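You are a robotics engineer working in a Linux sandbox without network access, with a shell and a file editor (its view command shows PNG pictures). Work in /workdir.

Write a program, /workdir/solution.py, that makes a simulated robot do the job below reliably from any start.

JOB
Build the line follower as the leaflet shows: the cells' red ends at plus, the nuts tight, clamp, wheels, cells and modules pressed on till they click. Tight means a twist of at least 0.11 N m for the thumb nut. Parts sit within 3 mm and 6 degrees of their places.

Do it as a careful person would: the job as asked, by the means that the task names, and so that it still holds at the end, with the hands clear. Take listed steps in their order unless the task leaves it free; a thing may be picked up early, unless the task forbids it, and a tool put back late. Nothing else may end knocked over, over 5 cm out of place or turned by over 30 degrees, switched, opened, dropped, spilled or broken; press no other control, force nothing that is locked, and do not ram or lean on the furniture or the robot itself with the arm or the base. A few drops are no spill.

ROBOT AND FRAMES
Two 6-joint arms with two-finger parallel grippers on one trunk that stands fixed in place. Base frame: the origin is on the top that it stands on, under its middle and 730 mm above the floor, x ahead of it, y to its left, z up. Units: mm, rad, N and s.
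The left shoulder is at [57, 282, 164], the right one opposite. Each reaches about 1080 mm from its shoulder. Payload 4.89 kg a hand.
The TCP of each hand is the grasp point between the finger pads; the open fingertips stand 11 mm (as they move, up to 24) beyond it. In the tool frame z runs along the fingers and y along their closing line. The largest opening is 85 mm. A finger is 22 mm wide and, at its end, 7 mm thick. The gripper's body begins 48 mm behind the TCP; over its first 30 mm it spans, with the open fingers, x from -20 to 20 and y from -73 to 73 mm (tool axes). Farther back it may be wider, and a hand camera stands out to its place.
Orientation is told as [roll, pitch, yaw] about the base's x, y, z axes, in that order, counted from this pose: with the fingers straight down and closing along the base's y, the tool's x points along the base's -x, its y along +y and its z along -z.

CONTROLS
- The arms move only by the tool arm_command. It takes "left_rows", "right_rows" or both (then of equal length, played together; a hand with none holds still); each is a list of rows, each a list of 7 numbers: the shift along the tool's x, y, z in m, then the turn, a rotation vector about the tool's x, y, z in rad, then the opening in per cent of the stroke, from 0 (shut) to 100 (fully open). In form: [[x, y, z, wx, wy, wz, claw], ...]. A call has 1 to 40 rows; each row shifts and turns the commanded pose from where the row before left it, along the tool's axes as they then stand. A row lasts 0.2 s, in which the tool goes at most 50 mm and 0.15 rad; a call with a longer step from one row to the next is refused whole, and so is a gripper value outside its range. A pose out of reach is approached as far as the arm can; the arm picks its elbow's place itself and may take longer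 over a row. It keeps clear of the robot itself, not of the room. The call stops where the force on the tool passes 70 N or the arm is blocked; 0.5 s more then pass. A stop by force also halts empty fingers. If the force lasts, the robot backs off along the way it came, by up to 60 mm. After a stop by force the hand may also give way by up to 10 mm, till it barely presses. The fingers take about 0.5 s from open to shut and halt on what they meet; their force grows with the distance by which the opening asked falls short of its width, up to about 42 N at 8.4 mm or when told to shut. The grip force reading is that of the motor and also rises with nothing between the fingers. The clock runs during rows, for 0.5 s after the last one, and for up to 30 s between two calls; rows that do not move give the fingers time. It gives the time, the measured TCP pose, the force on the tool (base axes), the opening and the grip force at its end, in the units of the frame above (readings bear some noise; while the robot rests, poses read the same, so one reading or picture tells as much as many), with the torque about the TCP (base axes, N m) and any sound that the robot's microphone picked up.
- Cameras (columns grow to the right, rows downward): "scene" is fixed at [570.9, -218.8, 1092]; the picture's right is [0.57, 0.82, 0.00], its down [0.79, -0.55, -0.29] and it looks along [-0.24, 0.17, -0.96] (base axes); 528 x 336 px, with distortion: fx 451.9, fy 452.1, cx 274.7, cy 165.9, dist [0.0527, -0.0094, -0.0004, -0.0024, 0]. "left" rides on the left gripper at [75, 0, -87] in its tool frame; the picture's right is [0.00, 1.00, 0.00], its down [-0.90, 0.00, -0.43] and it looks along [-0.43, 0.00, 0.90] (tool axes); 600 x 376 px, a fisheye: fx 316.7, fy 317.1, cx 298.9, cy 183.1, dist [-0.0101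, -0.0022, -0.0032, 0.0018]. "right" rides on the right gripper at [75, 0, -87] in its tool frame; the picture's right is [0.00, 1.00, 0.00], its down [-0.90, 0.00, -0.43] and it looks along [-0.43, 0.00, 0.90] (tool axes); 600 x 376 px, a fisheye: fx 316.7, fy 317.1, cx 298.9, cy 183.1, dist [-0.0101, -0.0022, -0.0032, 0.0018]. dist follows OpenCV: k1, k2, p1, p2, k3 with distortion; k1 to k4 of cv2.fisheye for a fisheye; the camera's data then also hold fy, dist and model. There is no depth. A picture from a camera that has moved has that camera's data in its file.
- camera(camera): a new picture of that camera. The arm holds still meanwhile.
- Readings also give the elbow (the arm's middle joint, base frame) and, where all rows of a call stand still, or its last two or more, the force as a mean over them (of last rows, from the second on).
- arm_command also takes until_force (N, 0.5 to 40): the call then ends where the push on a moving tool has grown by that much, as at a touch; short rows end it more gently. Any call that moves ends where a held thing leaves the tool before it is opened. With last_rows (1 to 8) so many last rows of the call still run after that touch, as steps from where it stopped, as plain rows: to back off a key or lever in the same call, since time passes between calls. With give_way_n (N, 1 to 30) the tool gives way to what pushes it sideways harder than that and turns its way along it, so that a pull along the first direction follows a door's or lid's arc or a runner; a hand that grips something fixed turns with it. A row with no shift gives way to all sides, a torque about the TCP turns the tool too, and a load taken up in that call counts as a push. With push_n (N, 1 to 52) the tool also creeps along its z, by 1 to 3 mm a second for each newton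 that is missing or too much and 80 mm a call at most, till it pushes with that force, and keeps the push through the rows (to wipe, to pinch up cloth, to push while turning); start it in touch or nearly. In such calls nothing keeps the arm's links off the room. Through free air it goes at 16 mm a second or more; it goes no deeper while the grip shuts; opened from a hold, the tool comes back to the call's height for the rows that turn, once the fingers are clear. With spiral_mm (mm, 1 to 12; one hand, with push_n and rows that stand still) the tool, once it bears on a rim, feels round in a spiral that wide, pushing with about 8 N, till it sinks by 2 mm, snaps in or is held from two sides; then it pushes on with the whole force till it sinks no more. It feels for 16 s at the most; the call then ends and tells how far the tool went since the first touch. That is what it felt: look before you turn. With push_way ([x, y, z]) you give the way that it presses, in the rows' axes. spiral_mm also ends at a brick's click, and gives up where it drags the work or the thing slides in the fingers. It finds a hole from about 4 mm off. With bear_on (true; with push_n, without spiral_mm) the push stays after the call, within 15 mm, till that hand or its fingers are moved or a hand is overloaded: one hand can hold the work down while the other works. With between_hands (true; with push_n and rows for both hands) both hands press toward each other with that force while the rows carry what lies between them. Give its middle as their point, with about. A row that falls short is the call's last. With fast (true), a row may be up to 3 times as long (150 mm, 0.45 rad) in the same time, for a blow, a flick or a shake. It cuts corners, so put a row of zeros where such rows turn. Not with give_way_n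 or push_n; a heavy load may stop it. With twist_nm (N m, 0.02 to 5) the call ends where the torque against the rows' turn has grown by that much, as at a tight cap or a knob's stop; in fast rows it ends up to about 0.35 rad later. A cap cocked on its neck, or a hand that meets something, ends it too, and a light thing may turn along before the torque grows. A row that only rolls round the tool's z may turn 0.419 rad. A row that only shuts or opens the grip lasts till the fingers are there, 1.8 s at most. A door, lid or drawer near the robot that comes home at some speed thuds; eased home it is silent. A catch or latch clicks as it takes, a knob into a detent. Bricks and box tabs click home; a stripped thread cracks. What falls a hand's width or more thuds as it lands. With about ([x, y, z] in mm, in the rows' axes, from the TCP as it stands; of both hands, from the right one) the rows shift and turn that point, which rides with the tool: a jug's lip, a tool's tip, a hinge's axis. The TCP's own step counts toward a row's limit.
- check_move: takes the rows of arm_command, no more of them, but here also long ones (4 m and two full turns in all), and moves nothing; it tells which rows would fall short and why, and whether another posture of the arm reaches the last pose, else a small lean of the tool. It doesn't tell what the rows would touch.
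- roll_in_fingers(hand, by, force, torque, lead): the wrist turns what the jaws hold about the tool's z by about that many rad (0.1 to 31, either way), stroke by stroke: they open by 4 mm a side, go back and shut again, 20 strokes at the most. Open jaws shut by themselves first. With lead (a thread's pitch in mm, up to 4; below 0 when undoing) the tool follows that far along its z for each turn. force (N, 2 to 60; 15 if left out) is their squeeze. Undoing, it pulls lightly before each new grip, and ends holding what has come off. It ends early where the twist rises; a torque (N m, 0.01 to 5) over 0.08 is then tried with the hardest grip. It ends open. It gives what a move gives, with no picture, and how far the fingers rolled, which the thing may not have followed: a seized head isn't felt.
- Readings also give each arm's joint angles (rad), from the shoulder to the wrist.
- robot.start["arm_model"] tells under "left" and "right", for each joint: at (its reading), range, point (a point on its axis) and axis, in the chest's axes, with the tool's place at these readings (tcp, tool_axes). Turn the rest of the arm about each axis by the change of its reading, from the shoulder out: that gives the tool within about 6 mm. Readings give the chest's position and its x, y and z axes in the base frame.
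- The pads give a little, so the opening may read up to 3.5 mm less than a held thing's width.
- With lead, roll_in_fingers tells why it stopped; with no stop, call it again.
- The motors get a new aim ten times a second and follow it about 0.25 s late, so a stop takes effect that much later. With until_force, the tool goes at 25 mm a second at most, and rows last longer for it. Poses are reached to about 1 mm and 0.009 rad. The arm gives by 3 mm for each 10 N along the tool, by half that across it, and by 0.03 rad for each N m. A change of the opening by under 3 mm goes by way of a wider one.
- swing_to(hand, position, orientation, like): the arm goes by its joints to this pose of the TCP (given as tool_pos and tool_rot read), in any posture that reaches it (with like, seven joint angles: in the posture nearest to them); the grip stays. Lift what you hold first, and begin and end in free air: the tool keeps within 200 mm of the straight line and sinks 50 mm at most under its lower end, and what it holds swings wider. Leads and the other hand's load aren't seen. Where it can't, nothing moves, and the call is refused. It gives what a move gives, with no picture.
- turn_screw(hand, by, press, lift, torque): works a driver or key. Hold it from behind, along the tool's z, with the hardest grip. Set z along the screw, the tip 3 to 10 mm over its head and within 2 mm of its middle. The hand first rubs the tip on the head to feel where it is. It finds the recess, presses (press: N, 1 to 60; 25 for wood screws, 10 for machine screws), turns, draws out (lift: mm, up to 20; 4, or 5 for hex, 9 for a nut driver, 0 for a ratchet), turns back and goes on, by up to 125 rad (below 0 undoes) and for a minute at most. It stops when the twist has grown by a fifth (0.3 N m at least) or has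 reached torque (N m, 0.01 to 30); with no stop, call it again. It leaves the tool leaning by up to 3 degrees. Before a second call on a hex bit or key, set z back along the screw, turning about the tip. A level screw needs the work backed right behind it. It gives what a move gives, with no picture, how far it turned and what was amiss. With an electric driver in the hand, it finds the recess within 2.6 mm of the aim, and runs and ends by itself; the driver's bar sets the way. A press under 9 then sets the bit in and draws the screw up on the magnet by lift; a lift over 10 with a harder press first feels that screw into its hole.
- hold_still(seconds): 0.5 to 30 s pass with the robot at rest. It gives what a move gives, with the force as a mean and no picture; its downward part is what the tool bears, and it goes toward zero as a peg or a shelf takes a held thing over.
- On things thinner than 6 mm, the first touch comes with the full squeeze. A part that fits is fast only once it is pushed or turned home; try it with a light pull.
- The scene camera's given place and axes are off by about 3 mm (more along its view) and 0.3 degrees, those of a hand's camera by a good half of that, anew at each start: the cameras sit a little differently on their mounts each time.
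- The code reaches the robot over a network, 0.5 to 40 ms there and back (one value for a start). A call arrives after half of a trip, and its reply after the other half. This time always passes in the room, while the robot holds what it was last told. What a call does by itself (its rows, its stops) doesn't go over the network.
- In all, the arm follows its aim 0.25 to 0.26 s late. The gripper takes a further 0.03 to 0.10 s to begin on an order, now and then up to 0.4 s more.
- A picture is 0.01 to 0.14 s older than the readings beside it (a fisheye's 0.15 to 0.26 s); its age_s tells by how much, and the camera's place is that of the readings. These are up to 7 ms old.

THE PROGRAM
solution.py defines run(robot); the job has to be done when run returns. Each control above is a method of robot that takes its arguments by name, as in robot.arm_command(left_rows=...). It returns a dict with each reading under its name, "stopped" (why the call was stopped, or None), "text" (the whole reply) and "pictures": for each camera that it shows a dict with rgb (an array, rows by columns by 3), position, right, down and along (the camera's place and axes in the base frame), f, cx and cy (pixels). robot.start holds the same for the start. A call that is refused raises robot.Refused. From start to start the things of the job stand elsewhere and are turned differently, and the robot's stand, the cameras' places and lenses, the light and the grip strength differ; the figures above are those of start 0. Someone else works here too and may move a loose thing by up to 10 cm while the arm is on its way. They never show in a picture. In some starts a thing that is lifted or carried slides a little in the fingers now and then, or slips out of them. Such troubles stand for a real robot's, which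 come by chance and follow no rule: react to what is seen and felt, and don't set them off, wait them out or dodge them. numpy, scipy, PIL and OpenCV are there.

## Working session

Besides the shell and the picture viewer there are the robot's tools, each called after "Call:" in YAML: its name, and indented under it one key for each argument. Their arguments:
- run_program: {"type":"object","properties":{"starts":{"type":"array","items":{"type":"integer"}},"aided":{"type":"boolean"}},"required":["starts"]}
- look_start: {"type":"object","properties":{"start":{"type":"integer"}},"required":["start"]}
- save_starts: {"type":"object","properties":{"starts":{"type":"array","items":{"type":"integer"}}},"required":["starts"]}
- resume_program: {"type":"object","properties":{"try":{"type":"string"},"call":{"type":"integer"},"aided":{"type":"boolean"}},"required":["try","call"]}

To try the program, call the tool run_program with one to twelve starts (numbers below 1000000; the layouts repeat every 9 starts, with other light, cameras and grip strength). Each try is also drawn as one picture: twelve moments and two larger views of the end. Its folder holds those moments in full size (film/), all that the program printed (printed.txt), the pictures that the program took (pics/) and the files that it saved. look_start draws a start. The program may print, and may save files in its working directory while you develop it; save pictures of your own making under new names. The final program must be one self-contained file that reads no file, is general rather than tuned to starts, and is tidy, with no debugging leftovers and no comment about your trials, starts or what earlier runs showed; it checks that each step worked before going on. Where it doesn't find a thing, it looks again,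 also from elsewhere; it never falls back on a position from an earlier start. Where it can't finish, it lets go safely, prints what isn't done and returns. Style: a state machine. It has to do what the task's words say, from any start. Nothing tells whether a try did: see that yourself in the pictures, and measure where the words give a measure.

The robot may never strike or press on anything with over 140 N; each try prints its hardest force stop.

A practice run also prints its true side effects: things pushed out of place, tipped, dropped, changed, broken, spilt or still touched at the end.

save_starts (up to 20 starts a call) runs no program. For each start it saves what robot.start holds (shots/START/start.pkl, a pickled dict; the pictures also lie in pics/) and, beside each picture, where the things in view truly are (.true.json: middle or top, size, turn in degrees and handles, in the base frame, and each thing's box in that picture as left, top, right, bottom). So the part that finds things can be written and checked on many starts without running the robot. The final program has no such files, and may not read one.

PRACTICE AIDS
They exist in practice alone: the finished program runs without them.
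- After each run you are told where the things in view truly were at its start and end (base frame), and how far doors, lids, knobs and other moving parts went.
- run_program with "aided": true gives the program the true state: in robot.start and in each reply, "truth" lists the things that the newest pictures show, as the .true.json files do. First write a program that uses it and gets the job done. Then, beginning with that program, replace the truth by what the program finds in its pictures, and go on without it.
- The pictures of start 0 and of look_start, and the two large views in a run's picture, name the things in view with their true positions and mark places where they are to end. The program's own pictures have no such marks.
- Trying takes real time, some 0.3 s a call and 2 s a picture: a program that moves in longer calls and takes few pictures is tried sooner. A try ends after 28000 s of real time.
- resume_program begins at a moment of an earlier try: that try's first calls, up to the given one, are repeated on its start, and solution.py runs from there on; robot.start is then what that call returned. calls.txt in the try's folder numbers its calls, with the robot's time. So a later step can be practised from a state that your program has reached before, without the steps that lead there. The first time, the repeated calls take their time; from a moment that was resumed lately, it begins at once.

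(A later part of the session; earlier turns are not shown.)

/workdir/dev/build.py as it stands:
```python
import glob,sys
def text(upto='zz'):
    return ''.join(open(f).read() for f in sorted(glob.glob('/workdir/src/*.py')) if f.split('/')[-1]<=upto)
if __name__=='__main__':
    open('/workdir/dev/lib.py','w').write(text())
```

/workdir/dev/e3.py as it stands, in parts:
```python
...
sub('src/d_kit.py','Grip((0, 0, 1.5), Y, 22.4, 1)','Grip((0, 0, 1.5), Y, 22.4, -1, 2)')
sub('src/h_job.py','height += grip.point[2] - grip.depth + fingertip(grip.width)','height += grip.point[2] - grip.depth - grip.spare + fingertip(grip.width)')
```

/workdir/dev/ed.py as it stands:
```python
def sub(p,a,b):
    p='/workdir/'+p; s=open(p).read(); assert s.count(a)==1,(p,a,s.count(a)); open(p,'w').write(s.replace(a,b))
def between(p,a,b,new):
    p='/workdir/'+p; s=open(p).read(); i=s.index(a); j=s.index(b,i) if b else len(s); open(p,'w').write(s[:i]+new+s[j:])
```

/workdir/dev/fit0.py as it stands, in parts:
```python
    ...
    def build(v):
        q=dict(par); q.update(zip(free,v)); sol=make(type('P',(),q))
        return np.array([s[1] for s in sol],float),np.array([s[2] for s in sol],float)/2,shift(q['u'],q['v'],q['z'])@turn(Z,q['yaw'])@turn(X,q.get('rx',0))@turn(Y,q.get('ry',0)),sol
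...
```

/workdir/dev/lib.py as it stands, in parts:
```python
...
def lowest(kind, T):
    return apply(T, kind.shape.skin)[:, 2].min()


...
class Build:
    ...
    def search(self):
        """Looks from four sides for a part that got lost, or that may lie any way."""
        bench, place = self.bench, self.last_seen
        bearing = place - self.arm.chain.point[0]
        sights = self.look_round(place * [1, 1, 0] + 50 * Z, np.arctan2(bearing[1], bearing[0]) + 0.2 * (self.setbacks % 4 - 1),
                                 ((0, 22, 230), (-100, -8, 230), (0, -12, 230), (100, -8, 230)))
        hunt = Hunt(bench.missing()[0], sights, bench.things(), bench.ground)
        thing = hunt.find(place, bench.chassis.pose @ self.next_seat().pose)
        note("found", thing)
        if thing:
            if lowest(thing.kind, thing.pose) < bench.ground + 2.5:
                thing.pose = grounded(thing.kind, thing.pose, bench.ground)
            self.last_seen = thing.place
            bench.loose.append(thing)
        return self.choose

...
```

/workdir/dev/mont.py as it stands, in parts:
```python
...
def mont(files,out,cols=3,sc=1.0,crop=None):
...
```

Call:
run_program:
  starts: [53,54,55,58,60,61,62,65]
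  aided: true

```text
start 53: the program ran to its end; ended at 1912 s after 979 calls; force stops 0; side effects: none; picture: runs/034_start53/film.png
truly, at the start (base frame, mm): drive motor middle [203.0, -171.0, 20.0], turned 135.0 degrees; drive motor middle [482.0, 108.0, 20.0], turned 135.0 degrees; top deck middle [81.0, -209.0, 17.0], turned 45.0 degrees; deck pillar middle [173.0, -350.0, 27.0], turned 45.0 degrees; deck pillar middle [210.0, -313.0, 27.0], turned 45.0 degrees; deck pillar middle [247.0, -276.0, 27.0], turned 45.0 degrees; deck pillar middle [284.0, -240.0, 27.0], turned 45.0 degrees; motor clamp middle [468.0, 281.0, 14.0], turned 45.0 degrees; drive wheel middle [125.0, -100.0, 37.0], turned 135.0 degrees; drive wheel middle [411.0, 186.0, 37.0], turned 135.0 degrees; robot cell middle [508.0, 242.0, 18.0], turned 45.0 degrees; robot cell middle [547.0, 203.0, 18.0], turned -135.0 degrees; line sensor middle [336.0, -187.0, 15.0], turned 45.0 degrees; thumb nut middle [562.0, 18.0, 16.0], turned 45.0 degrees; thumb nut middle [599.0, 54.0, 16.0], turned 45.0 degrees; thumb nut middle [636.0, 91.0, 16.0], turned 45.0 degrees
truly, at the end (base frame, mm): drive motor middle [279.0, -25.0, 39.0], turned 135.0 degrees; drive motor middle [335.0, 32.0, 39.0], turned 135.0 degrees; top deck middle [328.0, -17.0, 71.0], turned 45.0 degrees; deck pillar middle [405.0, -46.0, 46.0], turned 50.0 degrees; deck pillar middle [357.0, -94.0, 46.0], turned 22.0 degrees; deck pillar middle [301.0, 59.0, 46.0], turned -151.0 degrees; deck pillar middle [252.0, 11.0, 46.0], turned 26.0 degrees; motor clamp middle [307.0, 3.0, 57.0], turned 45.0 degrees; drive wheel middle [253.0, -23.0, 38.0], turned 135.0 degrees; drive wheel middle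 [333.0, 58.0, 38.0], turned 136.0 degrees; robot cell middle [344.0, -33.0, 39.0], turned 45.0 degrees; robot cell middle [366.0, -55.0, 39.0], turned 45.0 degrees; line sensor middle [398.0, -87.0, 34.0], turned 45.0 degrees; thumb nut middle [357.0, -94.0, 75.0], turned 93.0 degrees; thumb nut middle [300.0, 58.0, 75.0], turned 73.0 degrees; thumb nut middle [252.0, 10.0, 75.0], turned 45.0 degrees
insert: the motor slipped out
carry: the thumb nut slipped out
carry: the thumb nut slipped out
grasp: the thumb nut is not between the fingers
carry: the thumb nut slipped out
carry: the controller slipped out
The line follower is built.

start 54: the program ran to its end; ended at 1332 s after 722 calls; force stops 0; side effects: none; picture: runs/034_start54/film.png
truly, at the start (base frame, mm): drive motor middle [203.0, -171.0, 20.0], turned 135.0 degrees; drive motor middle [482.0, 108.0, 20.0], turned 135.0 degrees; top deck middle [81.0, -209.0, 17.0], turned 45.0 degrees; deck pillar middle [173.0, -350.0, 27.0], turned 45.0 degrees; deck pillar middle [210.0, -313.0, 27.0], turned 45.0 degrees; deck pillar middle [247.0, -276.0, 27.0], turned 45.0 degrees; deck pillar middle [284.0, -240.0, 27.0], turned 45.0 degrees; motor clamp middle [468.0, 281.0, 14.0], turned 45.0 degrees; drive wheel middle [125.0, -100.0, 37.0], turned 135.0 degrees; drive wheel middle [411.0, 186.0, 37.0], turned 135.0 degrees; robot cell middle [508.0, 242.0, 18.0], turned 45.0 degrees; robot cell middle [547.0, 203.0, 18.0], turned -135.0 degrees; line sensor middle [336.0, -187.0, 15.0], turned 45.0 degrees; thumb nut middle [562.0, 18.0, 16.0], turned 45.0 degrees; thumb nut middle [599.0, 54.0, 16.0], turned 45.0 degrees; thumb nut middle [636.0, 91.0, 16.0], turned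 45.0 degrees
truly, at the end (base frame, mm): drive motor middle [279.0, -24.0, 39.0], turned 135.0 degrees; drive motor middle [335.0, 32.0, 39.0], turned 135.0 degrees; top deck middle [328.0, -18.0, 71.0], turned 45.0 degrees; deck pillar middle [404.0, -46.0, 46.0], turned 66.0 degrees; deck pillar middle [356.0, -94.0, 46.0], turned 24.0 degrees; motor clamp middle [307.0, 3.0, 56.0], turned 44.0 degrees; drive wheel middle [253.0, -23.0, 39.0], turned 135.0 degrees; drive wheel middle [333.0, 57.0, 39.0], turned 135.0 degrees; robot cell middle [344.0, -34.0, 39.0], turned 45.0 degrees; robot cell middle [366.0, -55.0, 39.0], turned 45.0 degrees; line sensor middle [398.0, -87.0, 34.0], turned 45.0 degrees; thumb nut middle [252.0, 10.0, 75.0], turned 44.0 degrees; thumb nut middle [405.0, -46.0, 75.0], turned -87.0 degrees; thumb nut middle [357.0, -94.0, 75.0], turned 3.0 degrees; thumb nut middle [300.0, 58.0, 75.0], turned 23.0 degrees; robot controller middle [328.0, -18.0, 79.0], turned 45.0 degrees
carry: the motor slipped out
carry: the cell slipped out
carry: the thumb nut slipped out
The line follower is built.

start 55: the program ran to its end; ended at 1160 s after 627 calls; force stops 0; side effects: none; picture: runs/034_start55/film.png
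truly, at the start (base frame, mm): drive motor middle [203.0, -171.0, 20.0], turned 135.0 degrees; drive motor middle [482.0, 108.0, 20.0], turned 135.0 degrees; top deck middle [81.0, -209.0, 17.0], turned 45.0 degrees; deck pillar middle [173.0, -350.0, 27.0], turned 45.0 degrees; deck pillar middle [210.0, -313.0, 27.0], turned 45.0 degrees; deck pillar middle [247.0, -276.0, 27.0], turned 45.0 degrees; deck pillar middle [284.0, -240.0, 27.0], turned 45.0 degrees; motor clamp middle [468.0, 281.0, 14.0], turned 45.0 degrees; drive wheel middle [125.0, -100.0, 37.0], turned 135.0 degrees; drive wheel middle [411.0, 186.0, 37.0], turned 135.0 degrees; robot cell middle [508.0, 242.0, 18.0], turned 45.0 degrees; robot cell middle [547.0, 203.0, 18.0], turned -135.0 degrees; line sensor middle [336.0, -187.0, 15.0], turned 45.0 degrees; thumb nut middle [562.0, 18.0, 16.0], turned 45.0 degrees; thumb nut middle [599.0, 54.0, 16.0], turned 45.0 degrees; thumb nut middle [636.0, 91.0, 16.0], turned 45.0 degrees
truly, at the end (base frame, mm): drive motor middle [279.0, -25.0, 39.0], turned 135.0 degrees; drive motor middle [335.0, 31.0, 39.0], turned 135.0 degrees; top deck middle [329.0, -19.0, 72.0], turned 45.0 degrees; deck pillar middle [405.0, -46.0, 46.0], turned 71.0 degrees; deck pillar middle [357.0, -94.0, 46.0], turned 28.0 degrees; deck pillar middle [300.0, 58.0, 46.0], turned -160.0 degrees; deck pillar middle [252.0, 10.0, 46.0], turned 35.0 degrees; motor clamp middle [307.0, 3.0, 56.0], turned 45.0 degrees; drive wheel middle [253.0, -23.0, 39.0], turned 135.0 degrees; drive wheel middle [333.0, 57.0, 39.0], turned 135.0 degrees; robot cell middle [344.0, -33.0, 39.0], turned 45.0 degrees; robot cell middle [366.0, -55.0, 39.0], turned 45.0 degrees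; line sensor middle [398.0, -87.0, 34.0], turned 45.0 degrees; thumb nut middle [562.0, 18.0, 16.0], turned 45.0 degrees; thumb nut middle [252.0, 10.0, 75.0], turned 42.0 degrees; thumb nut middle [636.0, 91.0, 16.0], turned 45.0 degrees
carry: the motor slipped out
carry: the thumb nut slipped out
grasp: the thumb nut is not between the fingers
grasp: the thumb nut is not between the fingers
grasp: the thumb nut is not between the fingers
grasp: the thumb nut is not between the fingers
grasp: the thumb nut is not between the fingers
grasp: the thumb nut is not between the fingers
Not done: thumb nut 2, thumb nut 3, thumb nut 4, sonar, motor driver, controller

start 58: the program ran to its end; ended at 1328 s after 722 calls; force stops 0; side effects: none; picture: runs/034_start58/film.png
truly, at the start (base frame, mm): drive motor middle [203.0, -171.0, 20.0], turned 135.0 degrees; drive motor middle [482.0, 108.0, 20.0], turned 135.0 degrees; top deck middle [81.0, -209.0, 17.0], turned 45.0 degrees; deck pillar middle [173.0, -350.0, 27.0], turned 45.0 degrees; deck pillar middle [210.0, -313.0, 27.0], turned 45.0 degrees; deck pillar middle [247.0, -276.0, 27.0], turned 45.0 degrees; deck pillar middle [284.0, -240.0, 27.0], turned 45.0 degrees; motor clamp middle [468.0, 281.0, 14.0], turned 45.0 degrees; drive wheel middle [125.0, -100.0, 37.0], turned 135.0 degrees; drive wheel middle [411.0, 186.0, 37.0], turned 135.0 degrees; robot cell middle [508.0, 242.0, 18.0], turned 45.0 degrees; robot cell middle [547.0, 203.0, 18.0], turned -135.0 degrees; line sensor middle [336.0, -187.0, 15.0], turned 45.0 degrees; thumb nut middle [562.0, 18.0, 16.0], turned 45.0 degrees; thumb nut middle [599.0, 54.0, 16.0], turned 45.0 degrees; thumb nut middle [636.0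, 91.0, 16.0], turned 45.0 degrees
truly, at the end (base frame, mm): drive motor middle [279.0, -24.0, 39.0], turned 135.0 degrees; drive motor middle [335.0, 32.0, 39.0], turned 135.0 degrees; top deck middle [328.0, -18.0, 71.0], turned 45.0 degrees; deck pillar middle [405.0, -45.0, 46.0], turned 65.0 degrees; deck pillar middle [357.0, -94.0, 46.0], turned 49.0 degrees; motor clamp middle [308.0, 4.0, 56.0], turned 45.0 degrees; drive wheel middle [254.0, -23.0, 39.0], turned 135.0 degrees; drive wheel middle [333.0, 58.0, 39.0], turned 135.0 degrees; robot cell middle [344.0, -33.0, 40.0], turned 46.0 degrees; robot cell middle [366.0, -55.0, 39.0], turned 45.0 degrees; line sensor middle [398.0, -87.0, 34.0], turned 45.0 degrees; thumb nut middle [252.0, 10.0, 75.0], turned 50.0 degrees; thumb nut middle [357.0, -94.0, 75.0], turned 20.0 degrees; thumb nut middle [300.0, 59.0, 75.0], turned 62.0 degrees; thumb nut middle [405.0, -45.0, 75.0], turned 24.0 degrees; robot controller middle [328.0, -18.0, 79.0], turned 46.0 degrees
grasp: the top deck is not between the fingers
survey: not every top deck was found
carry: the thumb nut slipped out
carry: the motor driver slipped out
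The line follower is built.

start 60: the program ran to its end; ended at 2043 s after 1042 calls; force stops 0; side effects: none; picture: runs/034_start60/film.png
truly, at the start (base frame, mm): drive motor middle [203.0, -171.0, 20.0], turned 135.0 degrees; drive motor middle [482.0, 108.0, 20.0], turned 135.0 degrees; top deck middle [81.0, -209.0, 17.0], turned 45.0 degrees; deck pillar middle [173.0, -350.0, 27.0], turned 45.0 degrees; deck pillar middle [210.0, -313.0, 27.0], turned 45.0 degrees; deck pillar middle [247.0, -276.0, 27.0], turned 45.0 degrees; deck pillar middle [284.0, -240.0, 27.0], turned 45.0 degrees; motor clamp middle [468.0, 281.0, 14.0], turned 45.0 degrees; drive wheel middle [125.0, -100.0, 37.0], turned 135.0 degrees; drive wheel middle [411.0, 186.0, 37.0], turned 135.0 degrees; robot cell middle [508.0, 242.0, 18.0], turned 45.0 degrees; robot cell middle [547.0, 203.0, 18.0], turned -135.0 degrees; line sensor middle [336.0, -187.0, 15.0], turned 45.0 degrees; thumb nut middle [562.0, 18.0, 16.0], turned 45.0 degrees; thumb nut middle [599.0, 54.0, 16.0], turned 45.0 degrees; thumb nut middle [636.0, 91.0, 16.0], turned 45.0 degrees
truly, at the end (base frame, mm): drive motor middle [279.0, -24.0, 39.0], turned 135.0 degrees; drive motor middle [335.0, 32.0, 39.0], turned 135.0 degrees; top deck middle [328.0, -18.0, 71.0], turned 45.0 degrees; deck pillar middle [405.0, -46.0, 46.0], turned 64.0 degrees; deck pillar middle [357.0, -94.0, 46.0], turned 27.0 degrees; motor clamp middle [308.0, 3.0, 56.0], turned 45.0 degrees; drive wheel middle [253.0, -22.0, 39.0], turned 135.0 degrees; drive wheel middle [333.0, 58.0, 39.0], turned 135.0 degrees; robot cell middle [344.0, -33.0, 39.0], turned 45.0 degrees; robot cell middle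 [366.0, -55.0, 39.0], turned 45.0 degrees; line sensor middle [398.0, -87.0, 34.0], turned 45.0 degrees; thumb nut middle [252.0, 11.0, 75.0], turned 43.0 degrees; thumb nut middle [357.0, -94.0, 75.0], turned 76.0 degrees; thumb nut middle [405.0, -46.0, 75.0], turned 13.0 degrees; thumb nut middle [301.0, 59.0, 75.0], turned 26.0 degrees; robot controller middle [328.0, -18.0, 79.0], turned 45.0 degrees
carry: the wheel slipped out
carry: the pillar slipped out
carry: the thumb nut slipped out
carry: the thumb nut slipped out
carry: the thumb nut slipped out
carry: the thumb nut slipped out
choose: there is no way to take the thumb nut 4
The line follower is built.

start 61: the program ran to its end; ended at 2034 s after 1028 calls; force stops 0; side effects: none; picture: runs/034_start61/film.png
truly, at the start (base frame, mm): drive motor middle [203.0, -171.0, 20.0], turned 135.0 degrees; drive motor middle [482.0, 108.0, 20.0], turned 135.0 degrees; top deck middle [81.0, -209.0, 17.0], turned 45.0 degrees; deck pillar middle [173.0, -350.0, 27.0], turned 45.0 degrees; deck pillar middle [210.0, -313.0, 27.0], turned 45.0 degrees; deck pillar middle [247.0, -276.0, 27.0], turned 45.0 degrees; deck pillar middle [284.0, -240.0, 27.0], turned 45.0 degrees; motor clamp middle [468.0, 281.0, 14.0], turned 45.0 degrees; drive wheel middle [125.0, -100.0, 37.0], turned 135.0 degrees; drive wheel middle [411.0, 186.0, 37.0], turned 135.0 degrees; robot cell middle [508.0, 242.0, 18.0], turned 45.0 degrees; robot cell middle [547.0, 203.0, 18.0], turned -135.0 degrees; line sensor middle [336.0, -187.0, 15.0], turned 45.0 degrees; thumb nut middle [562.0, 18.0, 16.0], turned 45.0 degrees; thumb nut middle [599.0, 54.0, 16.0], turned 45.0 degrees; thumb nut middle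 [636.0, 91.0, 16.0], turned 45.0 degrees
truly, at the end (base frame, mm): drive motor middle [279.0, -25.0, 39.0], turned 135.0 degrees; drive motor middle [334.0, 32.0, 39.0], turned 135.0 degrees; top deck middle [328.0, -18.0, 71.0], turned 45.0 degrees; deck pillar middle [404.0, -46.0, 46.0], turned -179.0 degrees; deck pillar middle [357.0, -94.0, 46.0], turned -66.0 degrees; deck pillar middle [299.0, 58.0, 46.0], turned -135.0 degrees; deck pillar middle [252.0, 9.0, 46.0], turned -65.0 degrees; motor clamp middle [307.0, 3.0, 56.0], turned 46.0 degrees; drive wheel middle [253.0, -23.0, 39.0], turned 135.0 degrees; drive wheel middle [332.0, 57.0, 39.0], turned 136.0 degrees; robot cell middle [344.0, -34.0, 39.0], turned 45.0 degrees; robot cell middle [366.0, -55.0, 39.0], turned 46.0 degrees; line sensor middle [398.0, -87.0, 34.0], turned 45.0 degrees; thumb nut middle [252.0, 10.0, 75.0], turned -13.0 degrees; thumb nut middle [405.0, -46.0, 75.0], turned 10.0 degrees; thumb nut middle [357.0, -94.0, 75.0], turned 124.0 degrees
carry: the pillar slipped out
carry: the pillar slipped out
carry: the pillar slipped out
carry: the pillar slipped out
inspect: the pillar 4 is not in its place
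carry: the thumb nut slipped out
carry: the thumb nut slipped out
The line follower is built.

start 62: the program ran to its end; ended at 777 s after 404 calls; force stops 0; side effects: none; picture: runs/034_start62/film.png
truly, at the start (base frame, mm): drive motor middle [203.0, -171.0, 20.0], turned 135.0 degrees; drive motor middle [482.0, 108.0, 20.0], turned 135.0 degrees; top deck middle [81.0, -209.0, 17.0], turned 45.0 degrees; deck pillar middle [173.0, -350.0, 27.0], turned 45.0 degrees; deck pillar middle [210.0, -313.0, 27.0], turned 45.0 degrees; deck pillar middle [247.0, -276.0, 27.0], turned 45.0 degrees; deck pillar middle [284.0, -240.0, 27.0], turned 45.0 degrees; motor clamp middle [468.0, 281.0, 14.0], turned 45.0 degrees; drive wheel middle [125.0, -100.0, 37.0], turned 135.0 degrees; drive wheel middle [411.0, 186.0, 37.0], turned 135.0 degrees; robot cell middle [508.0, 242.0, 18.0], turned 45.0 degrees; robot cell middle [547.0, 203.0, 18.0], turned -135.0 degrees; line sensor middle [336.0, -187.0, 15.0], turned 45.0 degrees; thumb nut middle [562.0, 18.0, 16.0], turned 45.0 degrees; thumb nut middle [599.0, 54.0, 16.0], turned 45.0 degrees; thumb nut middle [636.0, 91.0, 16.0], turned 45.0 degrees
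truly, at the end (base frame, mm): drive motor middle [279.0, -24.0, 39.0], turned 136.0 degrees; drive motor middle [335.0, 32.0, 39.0], turned 135.0 degrees; top deck middle [81.0, -209.0, 17.0], turned 45.0 degrees; deck pillar middle [397.0, -49.0, 45.0], turned 12.0 degrees; deck pillar middle [358.0, -93.0, 46.0], turned 29.0 degrees; deck pillar middle [299.0, 59.0, 46.0], turned -152.0 degrees; deck pillar middle [252.0, 11.0, 46.0], turned 68.0 degrees; motor clamp middle [307.0, 4.0, 56.0], turned 46.0 degrees; drive wheel middle [253.0, -23.0, 39.0], turned 136.0 degrees; drive wheel middle [333.0, 57.0, 39.0], turned 135.0 degrees; robot cell middle [344.0, -33.0, 40.0], turned 46.0 degrees; robot cell middle [366.0, -55.0, 39.0], turned 46.0 degrees; line sensor middle [399.0, -86.0, 34.0], turned 46.0 degrees; thumb nut middle [562.0, 18.0, 16.0], turned 45.0 degrees; thumb nut middle [599.0, 55.0, 16.0], turned 45.0 degrees; thumb nut middle [636.0, 91.0, 16.0], turned 45.0 degrees
carry: the pillar slipped out
choose: there is no way to take the pillar 4
choose: there is no way to take the pillar 4
choose: there is no way to take the pillar 4
choose: there is no way to take the pillar 4
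choose: there is no way to take the pillar 4
choose: there is no way to take the pillar 4
Not done: pillar 4, top deck, thumb nut 1, thumb nut 2, thumb nut 3, thumb nut 4, sonar, motor driver, controller

start 65: the program ran to its end; ended at 1160 s after 569 calls; force stops 0; side effects: none; picture: runs/034_start65/film.png
truly, at the start (base frame, mm): drive motor middle [274.0, -100.0, 20.0], turned 135.0 degrees; drive motor middle [553.0, 179.0, 20.0], turned 135.0 degrees; top deck middle [152.0, -138.0, 17.0], turned 45.0 degrees; deck pillar middle [244.0, -279.0, 27.0], turned 45.0 degrees; deck pillar middle [281.0, -243.0, 27.0], turned 45.0 degrees; deck pillar middle [317.0, -206.0, 27.0], turned 45.0 degrees; deck pillar middle [354.0, -169.0, 27.0], turned 45.0 degrees; motor clamp middle [539.0, 352.0, 14.0], turned 45.0 degrees; drive wheel middle [196.0, -30.0, 37.0], turned 135.0 degrees; drive wheel middle [482.0, 257.0, 37.0], turned 135.0 degrees; robot cell middle [578.0, 313.0, 18.0], turned 45.0 degrees; robot cell middle [617.0, 274.0, 18.0], turned -135.0 degrees; line sensor middle [407.0, -117.0, 15.0], turned 45.0 degrees; thumb nut middle [633.0, 88.0, 16.0], turned 45.0 degrees; thumb nut middle [670.0, 125.0, 16.0], turned 45.0 degrees; thumb nut middle [706.0, 162.0, 16.0], turned 45.0 degrees
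truly, at the end (base frame, mm): drive motor middle [351.0, 47.0, 39.0], turned 135.0 degrees; drive motor middle [406.0, 102.0, 39.0], turned 135.0 degrees; top deck middle [400.0, 52.0, 72.0], turned 45.0 degrees; deck pillar middle [476.0, 24.0, 46.0], turned 50.0 degrees; deck pillar middle [428.0, -24.0, 46.0], turned 39.0 degrees; deck pillar middle [373.0, 129.0, 46.0], turned 39.0 degrees; deck pillar middle [324.0, 82.0, 46.0], turned 67.0 degrees; motor clamp middle [379.0, 74.0, 56.0], turned -135.0 degrees; drive wheel middle [325.0, 49.0, 39.0], turned 135.0 degrees; drive wheel middle [405.0, 128.0, 39.0], turned 135.0 degrees; robot cell middle [415.0, 37.0, 39.0], turned 45.0 degrees; robot cell middle [437.0, 15.0, 40.0], turned 45.0 degrees; line sensor middle [469.0, -17.0, 34.0], turned 44.0 degrees; thumb nut middle [420.0, 85.0, 57.0], turned 67.0 degrees; thumb nut middle [670.0, 125.0, 16.0], turned 45.0 degrees; thumb nut middle [706.0, 162.0, 16.0], turned 45.0 degrees
carry: the clamp slipped out
carry: the line sensor slipped out
grasp: the top deck slipped out
carry: the thumb nut slipped out
choose: there is no way to take the thumb nut 1
choose: there is no way to take the thumb nut 1
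choose: there is no way to take the thumb nut 1
choose: there is no way to take the thumb nut 1
choose: there is no way to take the thumb nut 1
choose: there is no way to take the thumb nut 1
Not done: thumb nut 1, thumb nut 2, thumb nut 3, thumb nut 4, sonar, motor driver, controller
```

```bash
cd /workdir; grep -v "hunt\|seeds" runs/034_start55/log.txt | tail -62 | cut -c1-170
```

```text
    touch 3.9 [-0.6 0.6 3.9 -0.2 -0.2 -0.0] [2.3 -0.5 0.5] 0
    press 5 3.9 [-0.8 0.6 3.9 -0.1 -0.4 -0.0] [3.0 2.2 5.0] 0
    rolled 5.8 the twist at the wrist rose to the torque asked for
  chassis [0.2 0.0 -0.0 0.0 -0.0 0.0] s0.18 p0.54 e0.54 g5337
  inspect [0.0 0.4 -0.0 -0.0 -0.0 -0.0] s1.00 p0.98 e0.70 g2978
choose thumb nut 2 t=804 real=1022 call=440 pic=86
  plan seat thumb nut(567.0 -385.6 16.1 | -0 -0 -5) w 22.4 lean 0 0
  hover thumb nut(566.3 -385.1 16.1 | -0 -0 -5) s1.00 p0.98 e0.88 g3509
  shut 22.5 [0.1 1.3 0.9 0.1 -0.0 -0.0]
  DROP thumb nut 15 19 [33.8 -67.7 94.6]
     move failed 449 [-1.3 1.6 -0.3 0.2 0.4 -0.6] the held thing left the tool [-0.6 0.2 -0.3] [0.6 0.2 2.0 124.1 90.4 -13.6]
!! carry: the thumb nut slipped out
recover thumb nut 2 t=825 real=1044 call=449 pic=88
search thumb nut 2 t=831 real=1049 call=454 pic=89
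  found thumb nut(281.6 -447.8 11.7 | 178 -90 -8)
choose thumb nut 2 t=848 real=1106 call=462 pic=93
  plan aside thumb nut(281.6 -447.8 20.2 | -178 90 172) w 22.4 lean 50 40
  hover thumb nut(281.6 -447.8 20.2 | -178 90 172) s1.00 p0.53 e0.16 g282
  shut 0.1 [0.1 -0.2 0.0 0.1 -0.0 0.0]
!! grasp: the thumb nut is not between the fingers
recover thumb nut 2 t=887 real=1138 call=469 pic=94
search thumb nut 2 t=894 real=1144 call=474 pic=95
  found thumb nut(260.5 -445.9 7.9 | -0 0 -17)
choose thumb nut 2 t=911 real=1187 call=482 pic=99
  plan seat thumb nut(260.5 -445.9 16.1 | -0 0 6) w 22.4 lean 0 0
  hover thumb nut(260.5 -445.9 16.1 | -0 0 6) s1.00 p0.77 e0.34 g1900
  shut 0.0 [0.0 0.0 -0.5 -0.4 0.1 -0.1]
!! grasp: the thumb nut is not between the fingers
recover thumb nut 2 t=940 real=1201 call=489 pic=100
search thumb nut 2 t=945 real=1205 call=494 pic=101
  found thumb nut(260.7 -446.2 7.5 | 0 0 -131)
choose thumb nut 2 t=962 real=1258 call=502 pic=105
  plan seat thumb nut(260.7 -446.2 16.1 | 0 -0 -18) w 22.4 lean 0 0
  hover thumb nut(260.7 -446.2 16.1 | 0 -0 -18) s1.00 p0.77 e0.29 g1952
  shut 0.0 [0.2 -0.7 -0.1 0.4 -0.0 0.1]
!! grasp: the thumb nut is not between the fingers
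recover thumb nut 2 t=997 real=1274 call=509 pic=106
search thumb nut 2 t=1003 real=1278 call=514 pic=107
  found thumb nut(260.4 -446.5 8.1 | -9 9 -22)
choose thumb nut 2 t=1020 real=1331 call=522 pic=111
  plan seat thumb nut(260.4 -446.5 17.5 | -9 9 -22) w 22.4 lean 9 10
  hover thumb nut(260.4 -446.5 17.5 | -9 9 -22) s1.00 p0.69 e0.33 g1541
  shut 0.0 [-0.1 -0.6 -0.2 -0.2 0.2 -0.1]
!! grasp: the thumb nut is not between the fingers
recover thumb nut 2 t=1050 real=1345 call=529 pic=112
search thumb nut 2 t=1055 real=1349 call=534 pic=113
  found thumb nut(260.5 -446.3 7.6 | 0 -0 33)
choose thumb nut 2 t=1072 real=1391 call=542 pic=117
  plan seat thumb nut(260.5 -446.3 16.1 | -0 -0 56) w 22.4 lean 0 0
  hover thumb nut(260.5 -446.3 16.1 | -0 -0 56) s1.00 p0.74 e0.34 g1745
  shut 0.0 [0.6 0.1 0.8 0.4 0.2 -0.0]
!! grasp: the thumb nut is not between the fingers
recover thumb nut 2 t=1099 real=1404 call=549 pic=118
search thumb nut 2 t=1105 real=1409 call=554 pic=119
  found thumb nut(261.2 -446.0 9.5 | 35 -9 -77)
choose thumb nut 2 t=1123 real=1460 call=562 pic=123
  plan seat thumb nut(261.2 -446.0 19.2 | 4 -35 -8) w 22.4 lean 26 10
  hover thumb nut(261.2 -446.0 19.2 | 4 -35 -8) s1.00 p0.50 e0.24 g245
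  shut 0.0 [-0.1 0.5 -0.5 0.1 -0.3 0.0]
!! grasp: the thumb nut is not between the fingers
give_up thumb nut 2 t=1156 real=1474 call=568 pic=124
!! Not done: thumb nut 2, thumb nut 3, thumb nut 4, sonar, motor driver, controller
```

```bash
cd /workdir; grep -v "hunt\|seeds" runs/034_start62/log.txt | tail -32 | head -14 | cut -c1-170;  grep -v "hunt\|seeds" runs/034_start65/log.txt | tail -34 | head -14| cut -c1-170; ls runs/034_start55/pics | tail -3; cat dev/mont.py dev/ends.py
```

```text
recover pillar 4 t=465 real=540 call=293 pic=62
search pillar 4 t=471 real=545 call=298 pic=63
  found pillar(246.2 -315.0 45.6 | -6 -48 -122)
choose pillar 4 t=489 real=607 call=306 pic=67
!! choose: there is no way to take the pillar 4
recover pillar 4 t=489 real=635 call=306 pic=67
search pillar 4 t=521 real=648 call=308 pic=68
  found pillar(246.1 -314.9 45.7 | -48 5 -36)
choose pillar 4 t=540 real=697 call=316 pic=72
!! choose: there is no way to take the pillar 4
recover pillar 4 t=540 real=727 call=316 pic=72
search pillar 4 t=572 real=740 call=318 pic=73
  found pillar(245.9 -314.8 45.9 | -131 -5 143)
choose pillar 4 t=591 real=783 call=326 pic=77
     move failed 431 [-46.9 -0.7 -5.6 -0.2 0.2 4.1] the held thing left the tool [0.6 -0.2 -0.7] [0.8 0.3 1.8 120.2 90.1 -17.4]
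!! carry: the thumb nut slipped out
recover thumb nut 1 t=850 real=1007 call=431 pic=106
search thumb nut 1 t=856 real=1012 call=436 pic=107
  found thumb nut(357.0 -236.8 57.5 | -0 -0 -46)
choose thumb nut 1 t=873 real=1052 call=444 pic=111
!! choose: there is no way to take the thumb nut 1
recover thumb nut 1 t=873 real=1104 call=444 pic=111
search thumb nut 1 t=905 real=1118 call=446 pic=112
  found thumb nut(357.1 -236.7 57.2 | -0 0 -51)
choose thumb nut 1 t=923 real=1169 call=454 pic=116
!! choose: there is no way to take the thumb nut 1
recover thumb nut 1 t=923 real=1209 call=454 pic=116
search thumb nut 1 t=955 real=1222 call=456 pic=117
670_right.png
672_right.json
672_right.png
import sys,glob,cv2,numpy as np
def mont(files,out,cols=3,sc=1.0,crop=None):
    ims=[]
    for f in files:
        im=cv2.imread(f)
        if crop: im=im[crop[1]:crop[3],crop[0]:crop[2]]
        if sc!=1: im=cv2.resize(im,None,fx=sc,fy=sc,interpolation=cv2.INTER_CUBIC if sc>1 else cv2.INTER_AREA)
        im=np.ascontiguousarray(im)
        cv2.putText(im,f.split('/')[-1][:-4],(3,14),0,0.5,(255,0,255),1); ims.append(im)
    H=max(i.shape[0] for i in ims);W=max(i.shape[1] for i in ims)
    ims=[cv2.copyMakeBorder(i,0,H-i.shape[0],0,W-i.shape[1],0) for i in ims]
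    while len(ims)%cols: ims.append(np.zeros_like(ims[0]))
    cv2.imwrite(out,np.vstack([np.hstack(ims[i:i+cols]) for i in range(0,len(ims),cols)]))
def pics(run,cam='*'):
    d=glob.glob(f'/workdir/runs/{run:03d}_*')[0]
    return [f for f in sorted(glob.glob(d+f'/pics/*_{cam}.png')) if not f.split('/')[-1].startswith('000')]
import sys,glob,re,numpy as np
from PIL import Image,ImageDraw
run=int(sys.argv[1]); D=sorted(glob.glob('/workdir/runs/%03d_start*'%run)); W,H=380,376
im=Image.new('RGB',(W*4,H*((len(D)+3)//4)))
for i,d in enumerate(D):
    P=sorted(glob.glob(d+'/pics/*_right.png'),key=lambda p:int(re.findall(r'(\d+)_right',p)[0]))
    t=Image.open(P[-1]).convert('RGB').crop((110,0,490,376)); ImageDraw.Draw(t).text((4,4),d.split('start')[-1],fill=(255,255,0)); im.paste(t,(i%4*W,i//4*H))
im.save('/workdir/v/ends.png')
```

```bash
cd /workdir/dev; python - <<'E'
from ed import *
sub('src/h_job.py','if lowest(thing.kind, thing.pose) < bench.ground + 2.5:','if abs(lowest(thing.kind, thing.pose) - bench.ground) < 2.5:')
import build; open('/workdir/dev/lib.py','w').write(build.text())
from mont import *
import re
f=[]
for s in (62,65):
    P=sorted(glob.glob('/workdir/runs/034_start%d/pics/*_right.png'%s),key=lambda p:int(re.findall(r'(\d+)_right',p)[0]))
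    f+=P[-5:-1]
mont(f,'/workdir/v/m.png',cols=4,sc=1.5,crop=(170,70,430,300))
E
```

```text
(no output)
```

View /workdir/v/m.png

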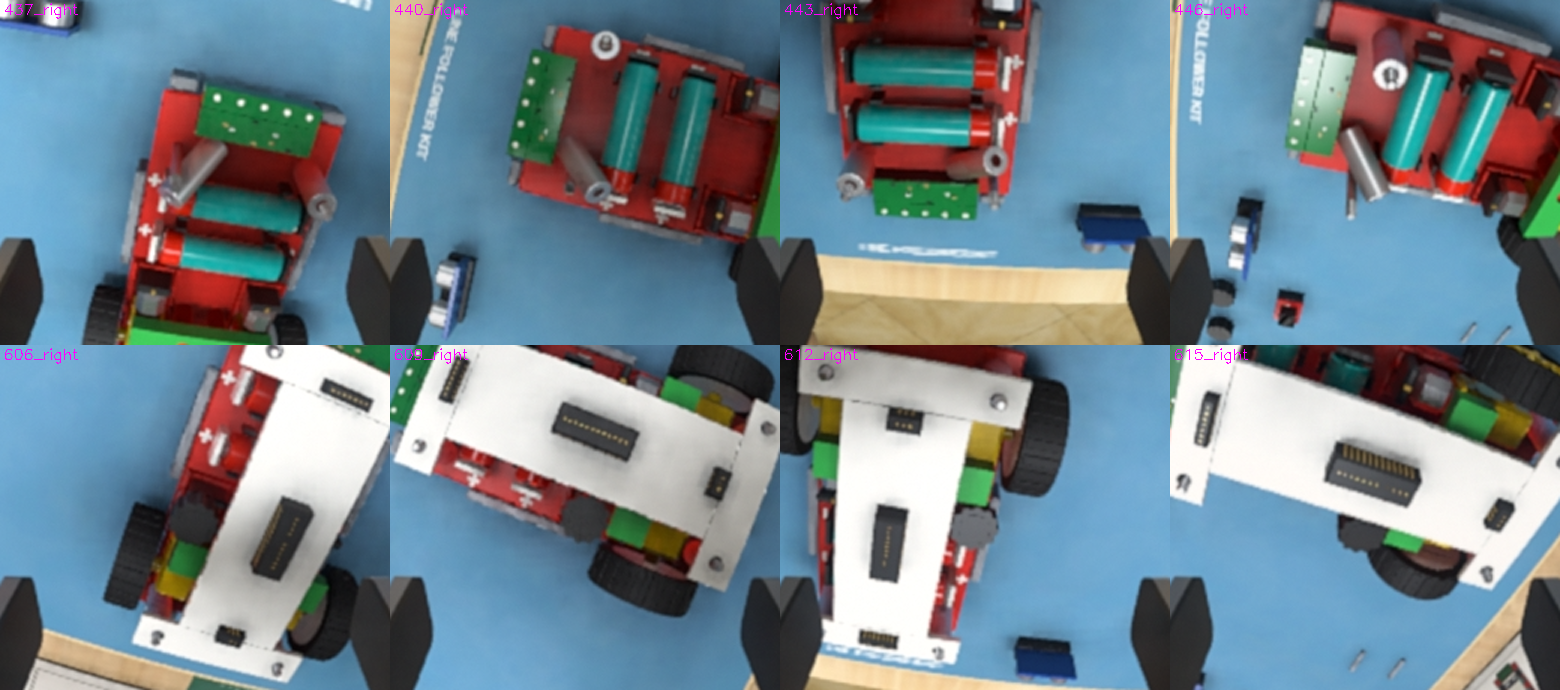

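```bash
cd /workdir; python - <<'E'
import glob,re,collections
runs=0; picks=0; ev=[]
for f in sorted(glob.glob('runs/0[23]*_start*/log.txt')):
    L=[l for l in open(f).read().split('\n') if 'hunt' not in l and 'seeds' not in l]
    if len(L)<50: continue
    runs+=1; picks+=sum(l.startswith('  shut') for l in L)
    for i,l in enumerate(L):
        if l.startswith('!!') and 'slipped out' in l:
            j=max(k for k in range(i) if L[k].startswith('  shut'))
            if any('DROP' in x for x in L[j:i]): continue
            fnd=next((x.strip() for x in L[i:i+12] if 'found' in x),'')
            ev.append((f[5:16],l[3:],fnd[:60]))
print(runs,picks,len(ev))
for e in ev: print(*e)
E
grep -h "slipped" runs/026_*/printed.txt
```

```text
57 1274 18
020_start4/ carry: the cell slipped out found cell(414.7 -260.8 17.8 | 0 -0 114)
024_start11 grasp: the cell slipped out found None
024_start11 carry: the pillar slipped out found None
024_start16 carry: the pillar slipped out found pillar(72.9 -299.5 26.9 | -0 1 -27)
024_start21 grasp: the thumb nut slipped out found thumb nut(249.2 -38.4 42.5 | 77 13 -12)
025_start25 carry: the cell slipped out found cell(440.5 -260.1 18.4 | -0 -0 129)
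025_start25 insert: the thumb nut slipped out found thumb nut(253.6 -319.3 79.9 | 1 0 30)
025_start32 carry: the pillar slipped out found pillar(197.3 -309.2 26.9 | -1 1 -40)
030_start34 carry: the cell slipped out found cell(441.4 -209.2 18.9 | 0 0 3)
030_start38 grasp: the motor slipped out found motor(199.4 -249.0 21.0 | -0 0 2)
030_start38 carry: the top deck slipped out found top deck(52.3 -211.0 16.5 | -0 -0 0)
030_start40 carry: the cell slipped out found cell(447.8 -208.6 18.5 | -0 0 -0)
030_start47 carry: the wheel slipped out found wheel(176.8 -157.2 18.8 | -78 90 -123)
031_start49 insert: the thumb nut slipped out found thumb nut(253.6 -170.3 80.2 | 0 -0 1)
031_start52 carry: the cell slipped out found cell(472.5 -258.5 18.8 | -0 -0 148)
031_start56 grasp: the pillar slipped out found pillar(-24.4 -369.3 26.9 | 0 -0 -43)
034_start53 insert: the motor slipped out found motor(251.2 -213.8 40.2 | -180 0 180)
034_start65 grasp: the top deck slipped out found top deck(10.2 -204.9 16.8 | -0 -0 -1)
carry: the motor slipped out
insert: the motor slipped out
carry: the pillar slipped out
```

```bash
cd /workdir; cat src/a_geometry.py | sed -n 1,175p
```

```text
"""Builds the line follower kit with the right arm and its hand camera."""

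import collections
import contextlib
import functools
import itertools
import re
from dataclasses import dataclass

import cv2
import numpy as np
from scipy.ndimage import gaussian_filter
from scipy.spatial.transform import Rotation

# ------------------------------------------------------------------------------------------------
# Poses are 4 x 4 matrices in mm.
# ------------------------------------------------------------------------------------------------

X, Y, Z = np.eye(3)


def unit(v):
    return v / (np.linalg.norm(v, axis=-1, keepdims=True) + 1e-12)


def combinations(*values):
    return np.array(list(itertools.product(*values)), float)


def spin(vector):
    return cv2.Rodrigues(np.asarray(vector, float))[0]


def spin_vector(R):
    return Rotation.from_matrix(R).as_rotvec()


def pose(p=(0, 0, 0), R=np.eye(3)):
    T = np.eye(4)
    T[:3, :3], T[:3, 3] = R, p
    return T


def turn(axis, degrees):
    return pose(R=spin(axis * np.radians(degrees)))


def shift(x=0.0, y=0.0, z=0.0):
    return pose((x, y, z))


def inverse(T):
    return np.linalg.inv(T)


def apply(T, points):
    return np.asarray(points, float) @ T[:3, :3].T + T[:3, 3]


def moved(T, by):
    return pose(T[:3, 3] + by, T[:3, :3])


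def nudged(T, step):
    """T shifted by step[:3] and turned about its own origin by step[3:], both in the base's axes."""
    return pose(T[:3, 3] + step[:3], spin(step[3:]) @ T[:3, :3])


def gap(A, B):
    """The step that takes A to B."""
    return np.r_[B[:3, 3] - A[:3, 3], spin_vector(B[:3, :3] @ A[:3, :3].T)]


def angle_between(a, b):
    return np.degrees(np.arccos(np.clip(unit(a) @ unit(b), -1, 1)))


# ------------------------------------------------------------------------------------------------
# Shapes are unions of painted boxes and cylinders.
# ------------------------------------------------------------------------------------------------

def box(centre, size, paint):
    return -1, centre, size, paint, 0


def bevelled(centre, size, bevel, paint):
    return [box(centre, np.array(size) - 2 * bevel * (1 - axis), paint) for axis in (X, Y, Z)]


def rod(axis, centre, diameter, length, paint, bore=0):
    size = [diameter] * 3
    size[axis] = length
    return axis, centre, size, paint, bore


class Shape:
    def __init__(self, solids):
        self.axis = np.array([s[0] for s in solids])
        self.centre = np.array([s[1] for s in solids], float)
        self.half = np.array([s[2] for s in solids], float) / 2
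        self.paint, self.bore = np.array([s[3] for s in solids]), np.array([s[4] for s in solids]) / 2
        self.radial = ((np.arange(3) != self.axis[:, None]) & (self.axis[:, None] >= 0)).astype(float)
        self.radius = (self.half * self.radial).max(1)
        self.low, self.high = (self.centre - self.half).min(0), (self.centre + self.half).max(0)
        self.middle, self.reach = (self.low + self.high) / 2, np.linalg.norm(self.high - self.low) / 2
        self.edges = self._edges()
        self.skin = self.points(*self.edges[:2])

    def _edges(self, spacing=1.8):
        """Samples along all sharp edges: the solid, the place in its unit box and the tangent."""
        solid, place, tangent = [], [], []
        for i, (axis, half) in enumerate(zip(self.axis, self.half)):
            for a in range(3) if axis < 0 else [axis]:
                b, c = (a + 1) % 3, (a + 2) % 3
                A, B, C = np.eye(3)[[a, b, c]]
                if axis < 0:
                    n = int(min(2 * half[a] / spacing, 4 + half[a] / 2))
                    for t, s, r in itertools.product((np.arange(n) + 1) / (n + 1) * 2 - 1, (-1, 1), (-1, 1)):
                        solid.append(i), place.append(t * A + s * B + r * C), tangent.append(A)
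                else:
                    n = int(np.clip(2 * np.pi * half[b] / spacing, 12, 60))
                    radii = [1, self.bore[i] / half[b]] if self.bore[i] else [1]
                    for t, s, r in itertools.product(np.arange(n) * 2 * np.pi / n, (-1, 1), radii):
                        solid.append(i), place.append(s * A + r * (np.cos(t) * B + np.sin(t) * C))
                        tangent.append(np.cos(t) * C - np.sin(t) * B)
        return np.array(solid), np.array(place), np.array(tangent)

    def outline(self, eye):
        """The sharp edges and the cylinders' contour lines as seen from eye."""
        solid, place, tangent = ([a] for a in self.edges)
        for i in np.flatnonzero(self.axis >= 0):
            A, away = np.eye(3)[self.axis[i]], (eye - self.centre[i]) * self.radial[i]
            lean = self.radius[i] / (np.linalg.norm(away) + 1e-9)
            n = int(self.half[i] @ A)
            if lean < 0.7 and n:
                along = ((np.arange(n) + 1) / (n + 1) * 2 - 1)[:, None] * A
                for s in (-1, 1):
                    place.append(along + unit(away) * lean + s * np.cross(A, unit(away)) * np.sqrt(1 - lean ** 2))
                    solid.append(np.full(n, i)), tangent.append(np.tile(A, (n, 1)))
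        return np.concatenate(solid), np.concatenate(place), np.concatenate(tangent)

    def points(self, solid, place):
        return self.centre[solid] + self.half[solid] * place

    def cast(self, eye, rays):
        """Depth and paint of each ray's first hit; the depth is inf for a miss."""
        rays = np.where(np.abs(rays) < 1e-9, 1e-9, rays)
        offset = self.centre - eye
        mid = [np.outer(1 / rays[:, a], offset[:, a]) for a in range(3)]
        span = [np.outer(1 / np.abs(rays[:, a]), self.half[:, a]) for a in range(3)]
        enters = [m - s for m, s in zip(mid, span)]
        leave = np.minimum(np.minimum(mid[0] + span[0], mid[1] + span[1]), mid[2] + span[2])
        a, b = rays ** 2 @ self.radial.T + 1e-12, rays @ (offset * self.radial).T
        square = b * b - a * ((offset ** 2 * self.radial).sum(1) - self.radius ** 2)
        root, is_round = np.sqrt(np.maximum(square, 0)), self.axis >= 0
        enters.append(np.where(is_round, np.where(square > 0, (b - root) / a, np.inf), -np.inf))
        leave = np.minimum(leave, np.where(is_round, (b + root) / a, np.inf))
        enter = np.maximum(np.maximum(enters[0], enters[1]), np.maximum(enters[2], enters[3]))
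        if self.bore.any():
            root = np.sqrt(np.maximum(square - a * (self.radius ** 2 - self.bore ** 2), 0)) * (self.bore > 0)
            enter = np.where(np.abs(a * enter - b) < root, (b + root) / a, enter)
        enter = np.where((enter < leave) & (enter > 0), enter, np.inf)
        return enter.min(1), self.paint[enter.argmin(1)]

    def touches(self, points, room):
        """Whether any point is nearer to the shape than its room."""
        near = ((points > self.low - room[:, None]) & (points < self.high + room[:, None])).all(1)
        if not near.any():
            return False
        points, room = points[near], room[near, None]
        k = ((self.centre + self.half > (points - room).min(0)) & (self.centre - self.half < (points + room).max(0))).all(1)
        d = np.abs(points[:, None] - self.centre[k])
        across = np.linalg.norm(d * self.radial[k], axis=2, keepdims=True) - self.radius[k, None]
        d = np.where(self.radial[k] > 0, across / np.where(across > 0, np.sqrt(2), 1), d - self.half[k])
        return (np.linalg.norm(np.maximum(d, 0), axis=2) + np.minimum(d.max(2), 0) < room).any()
```

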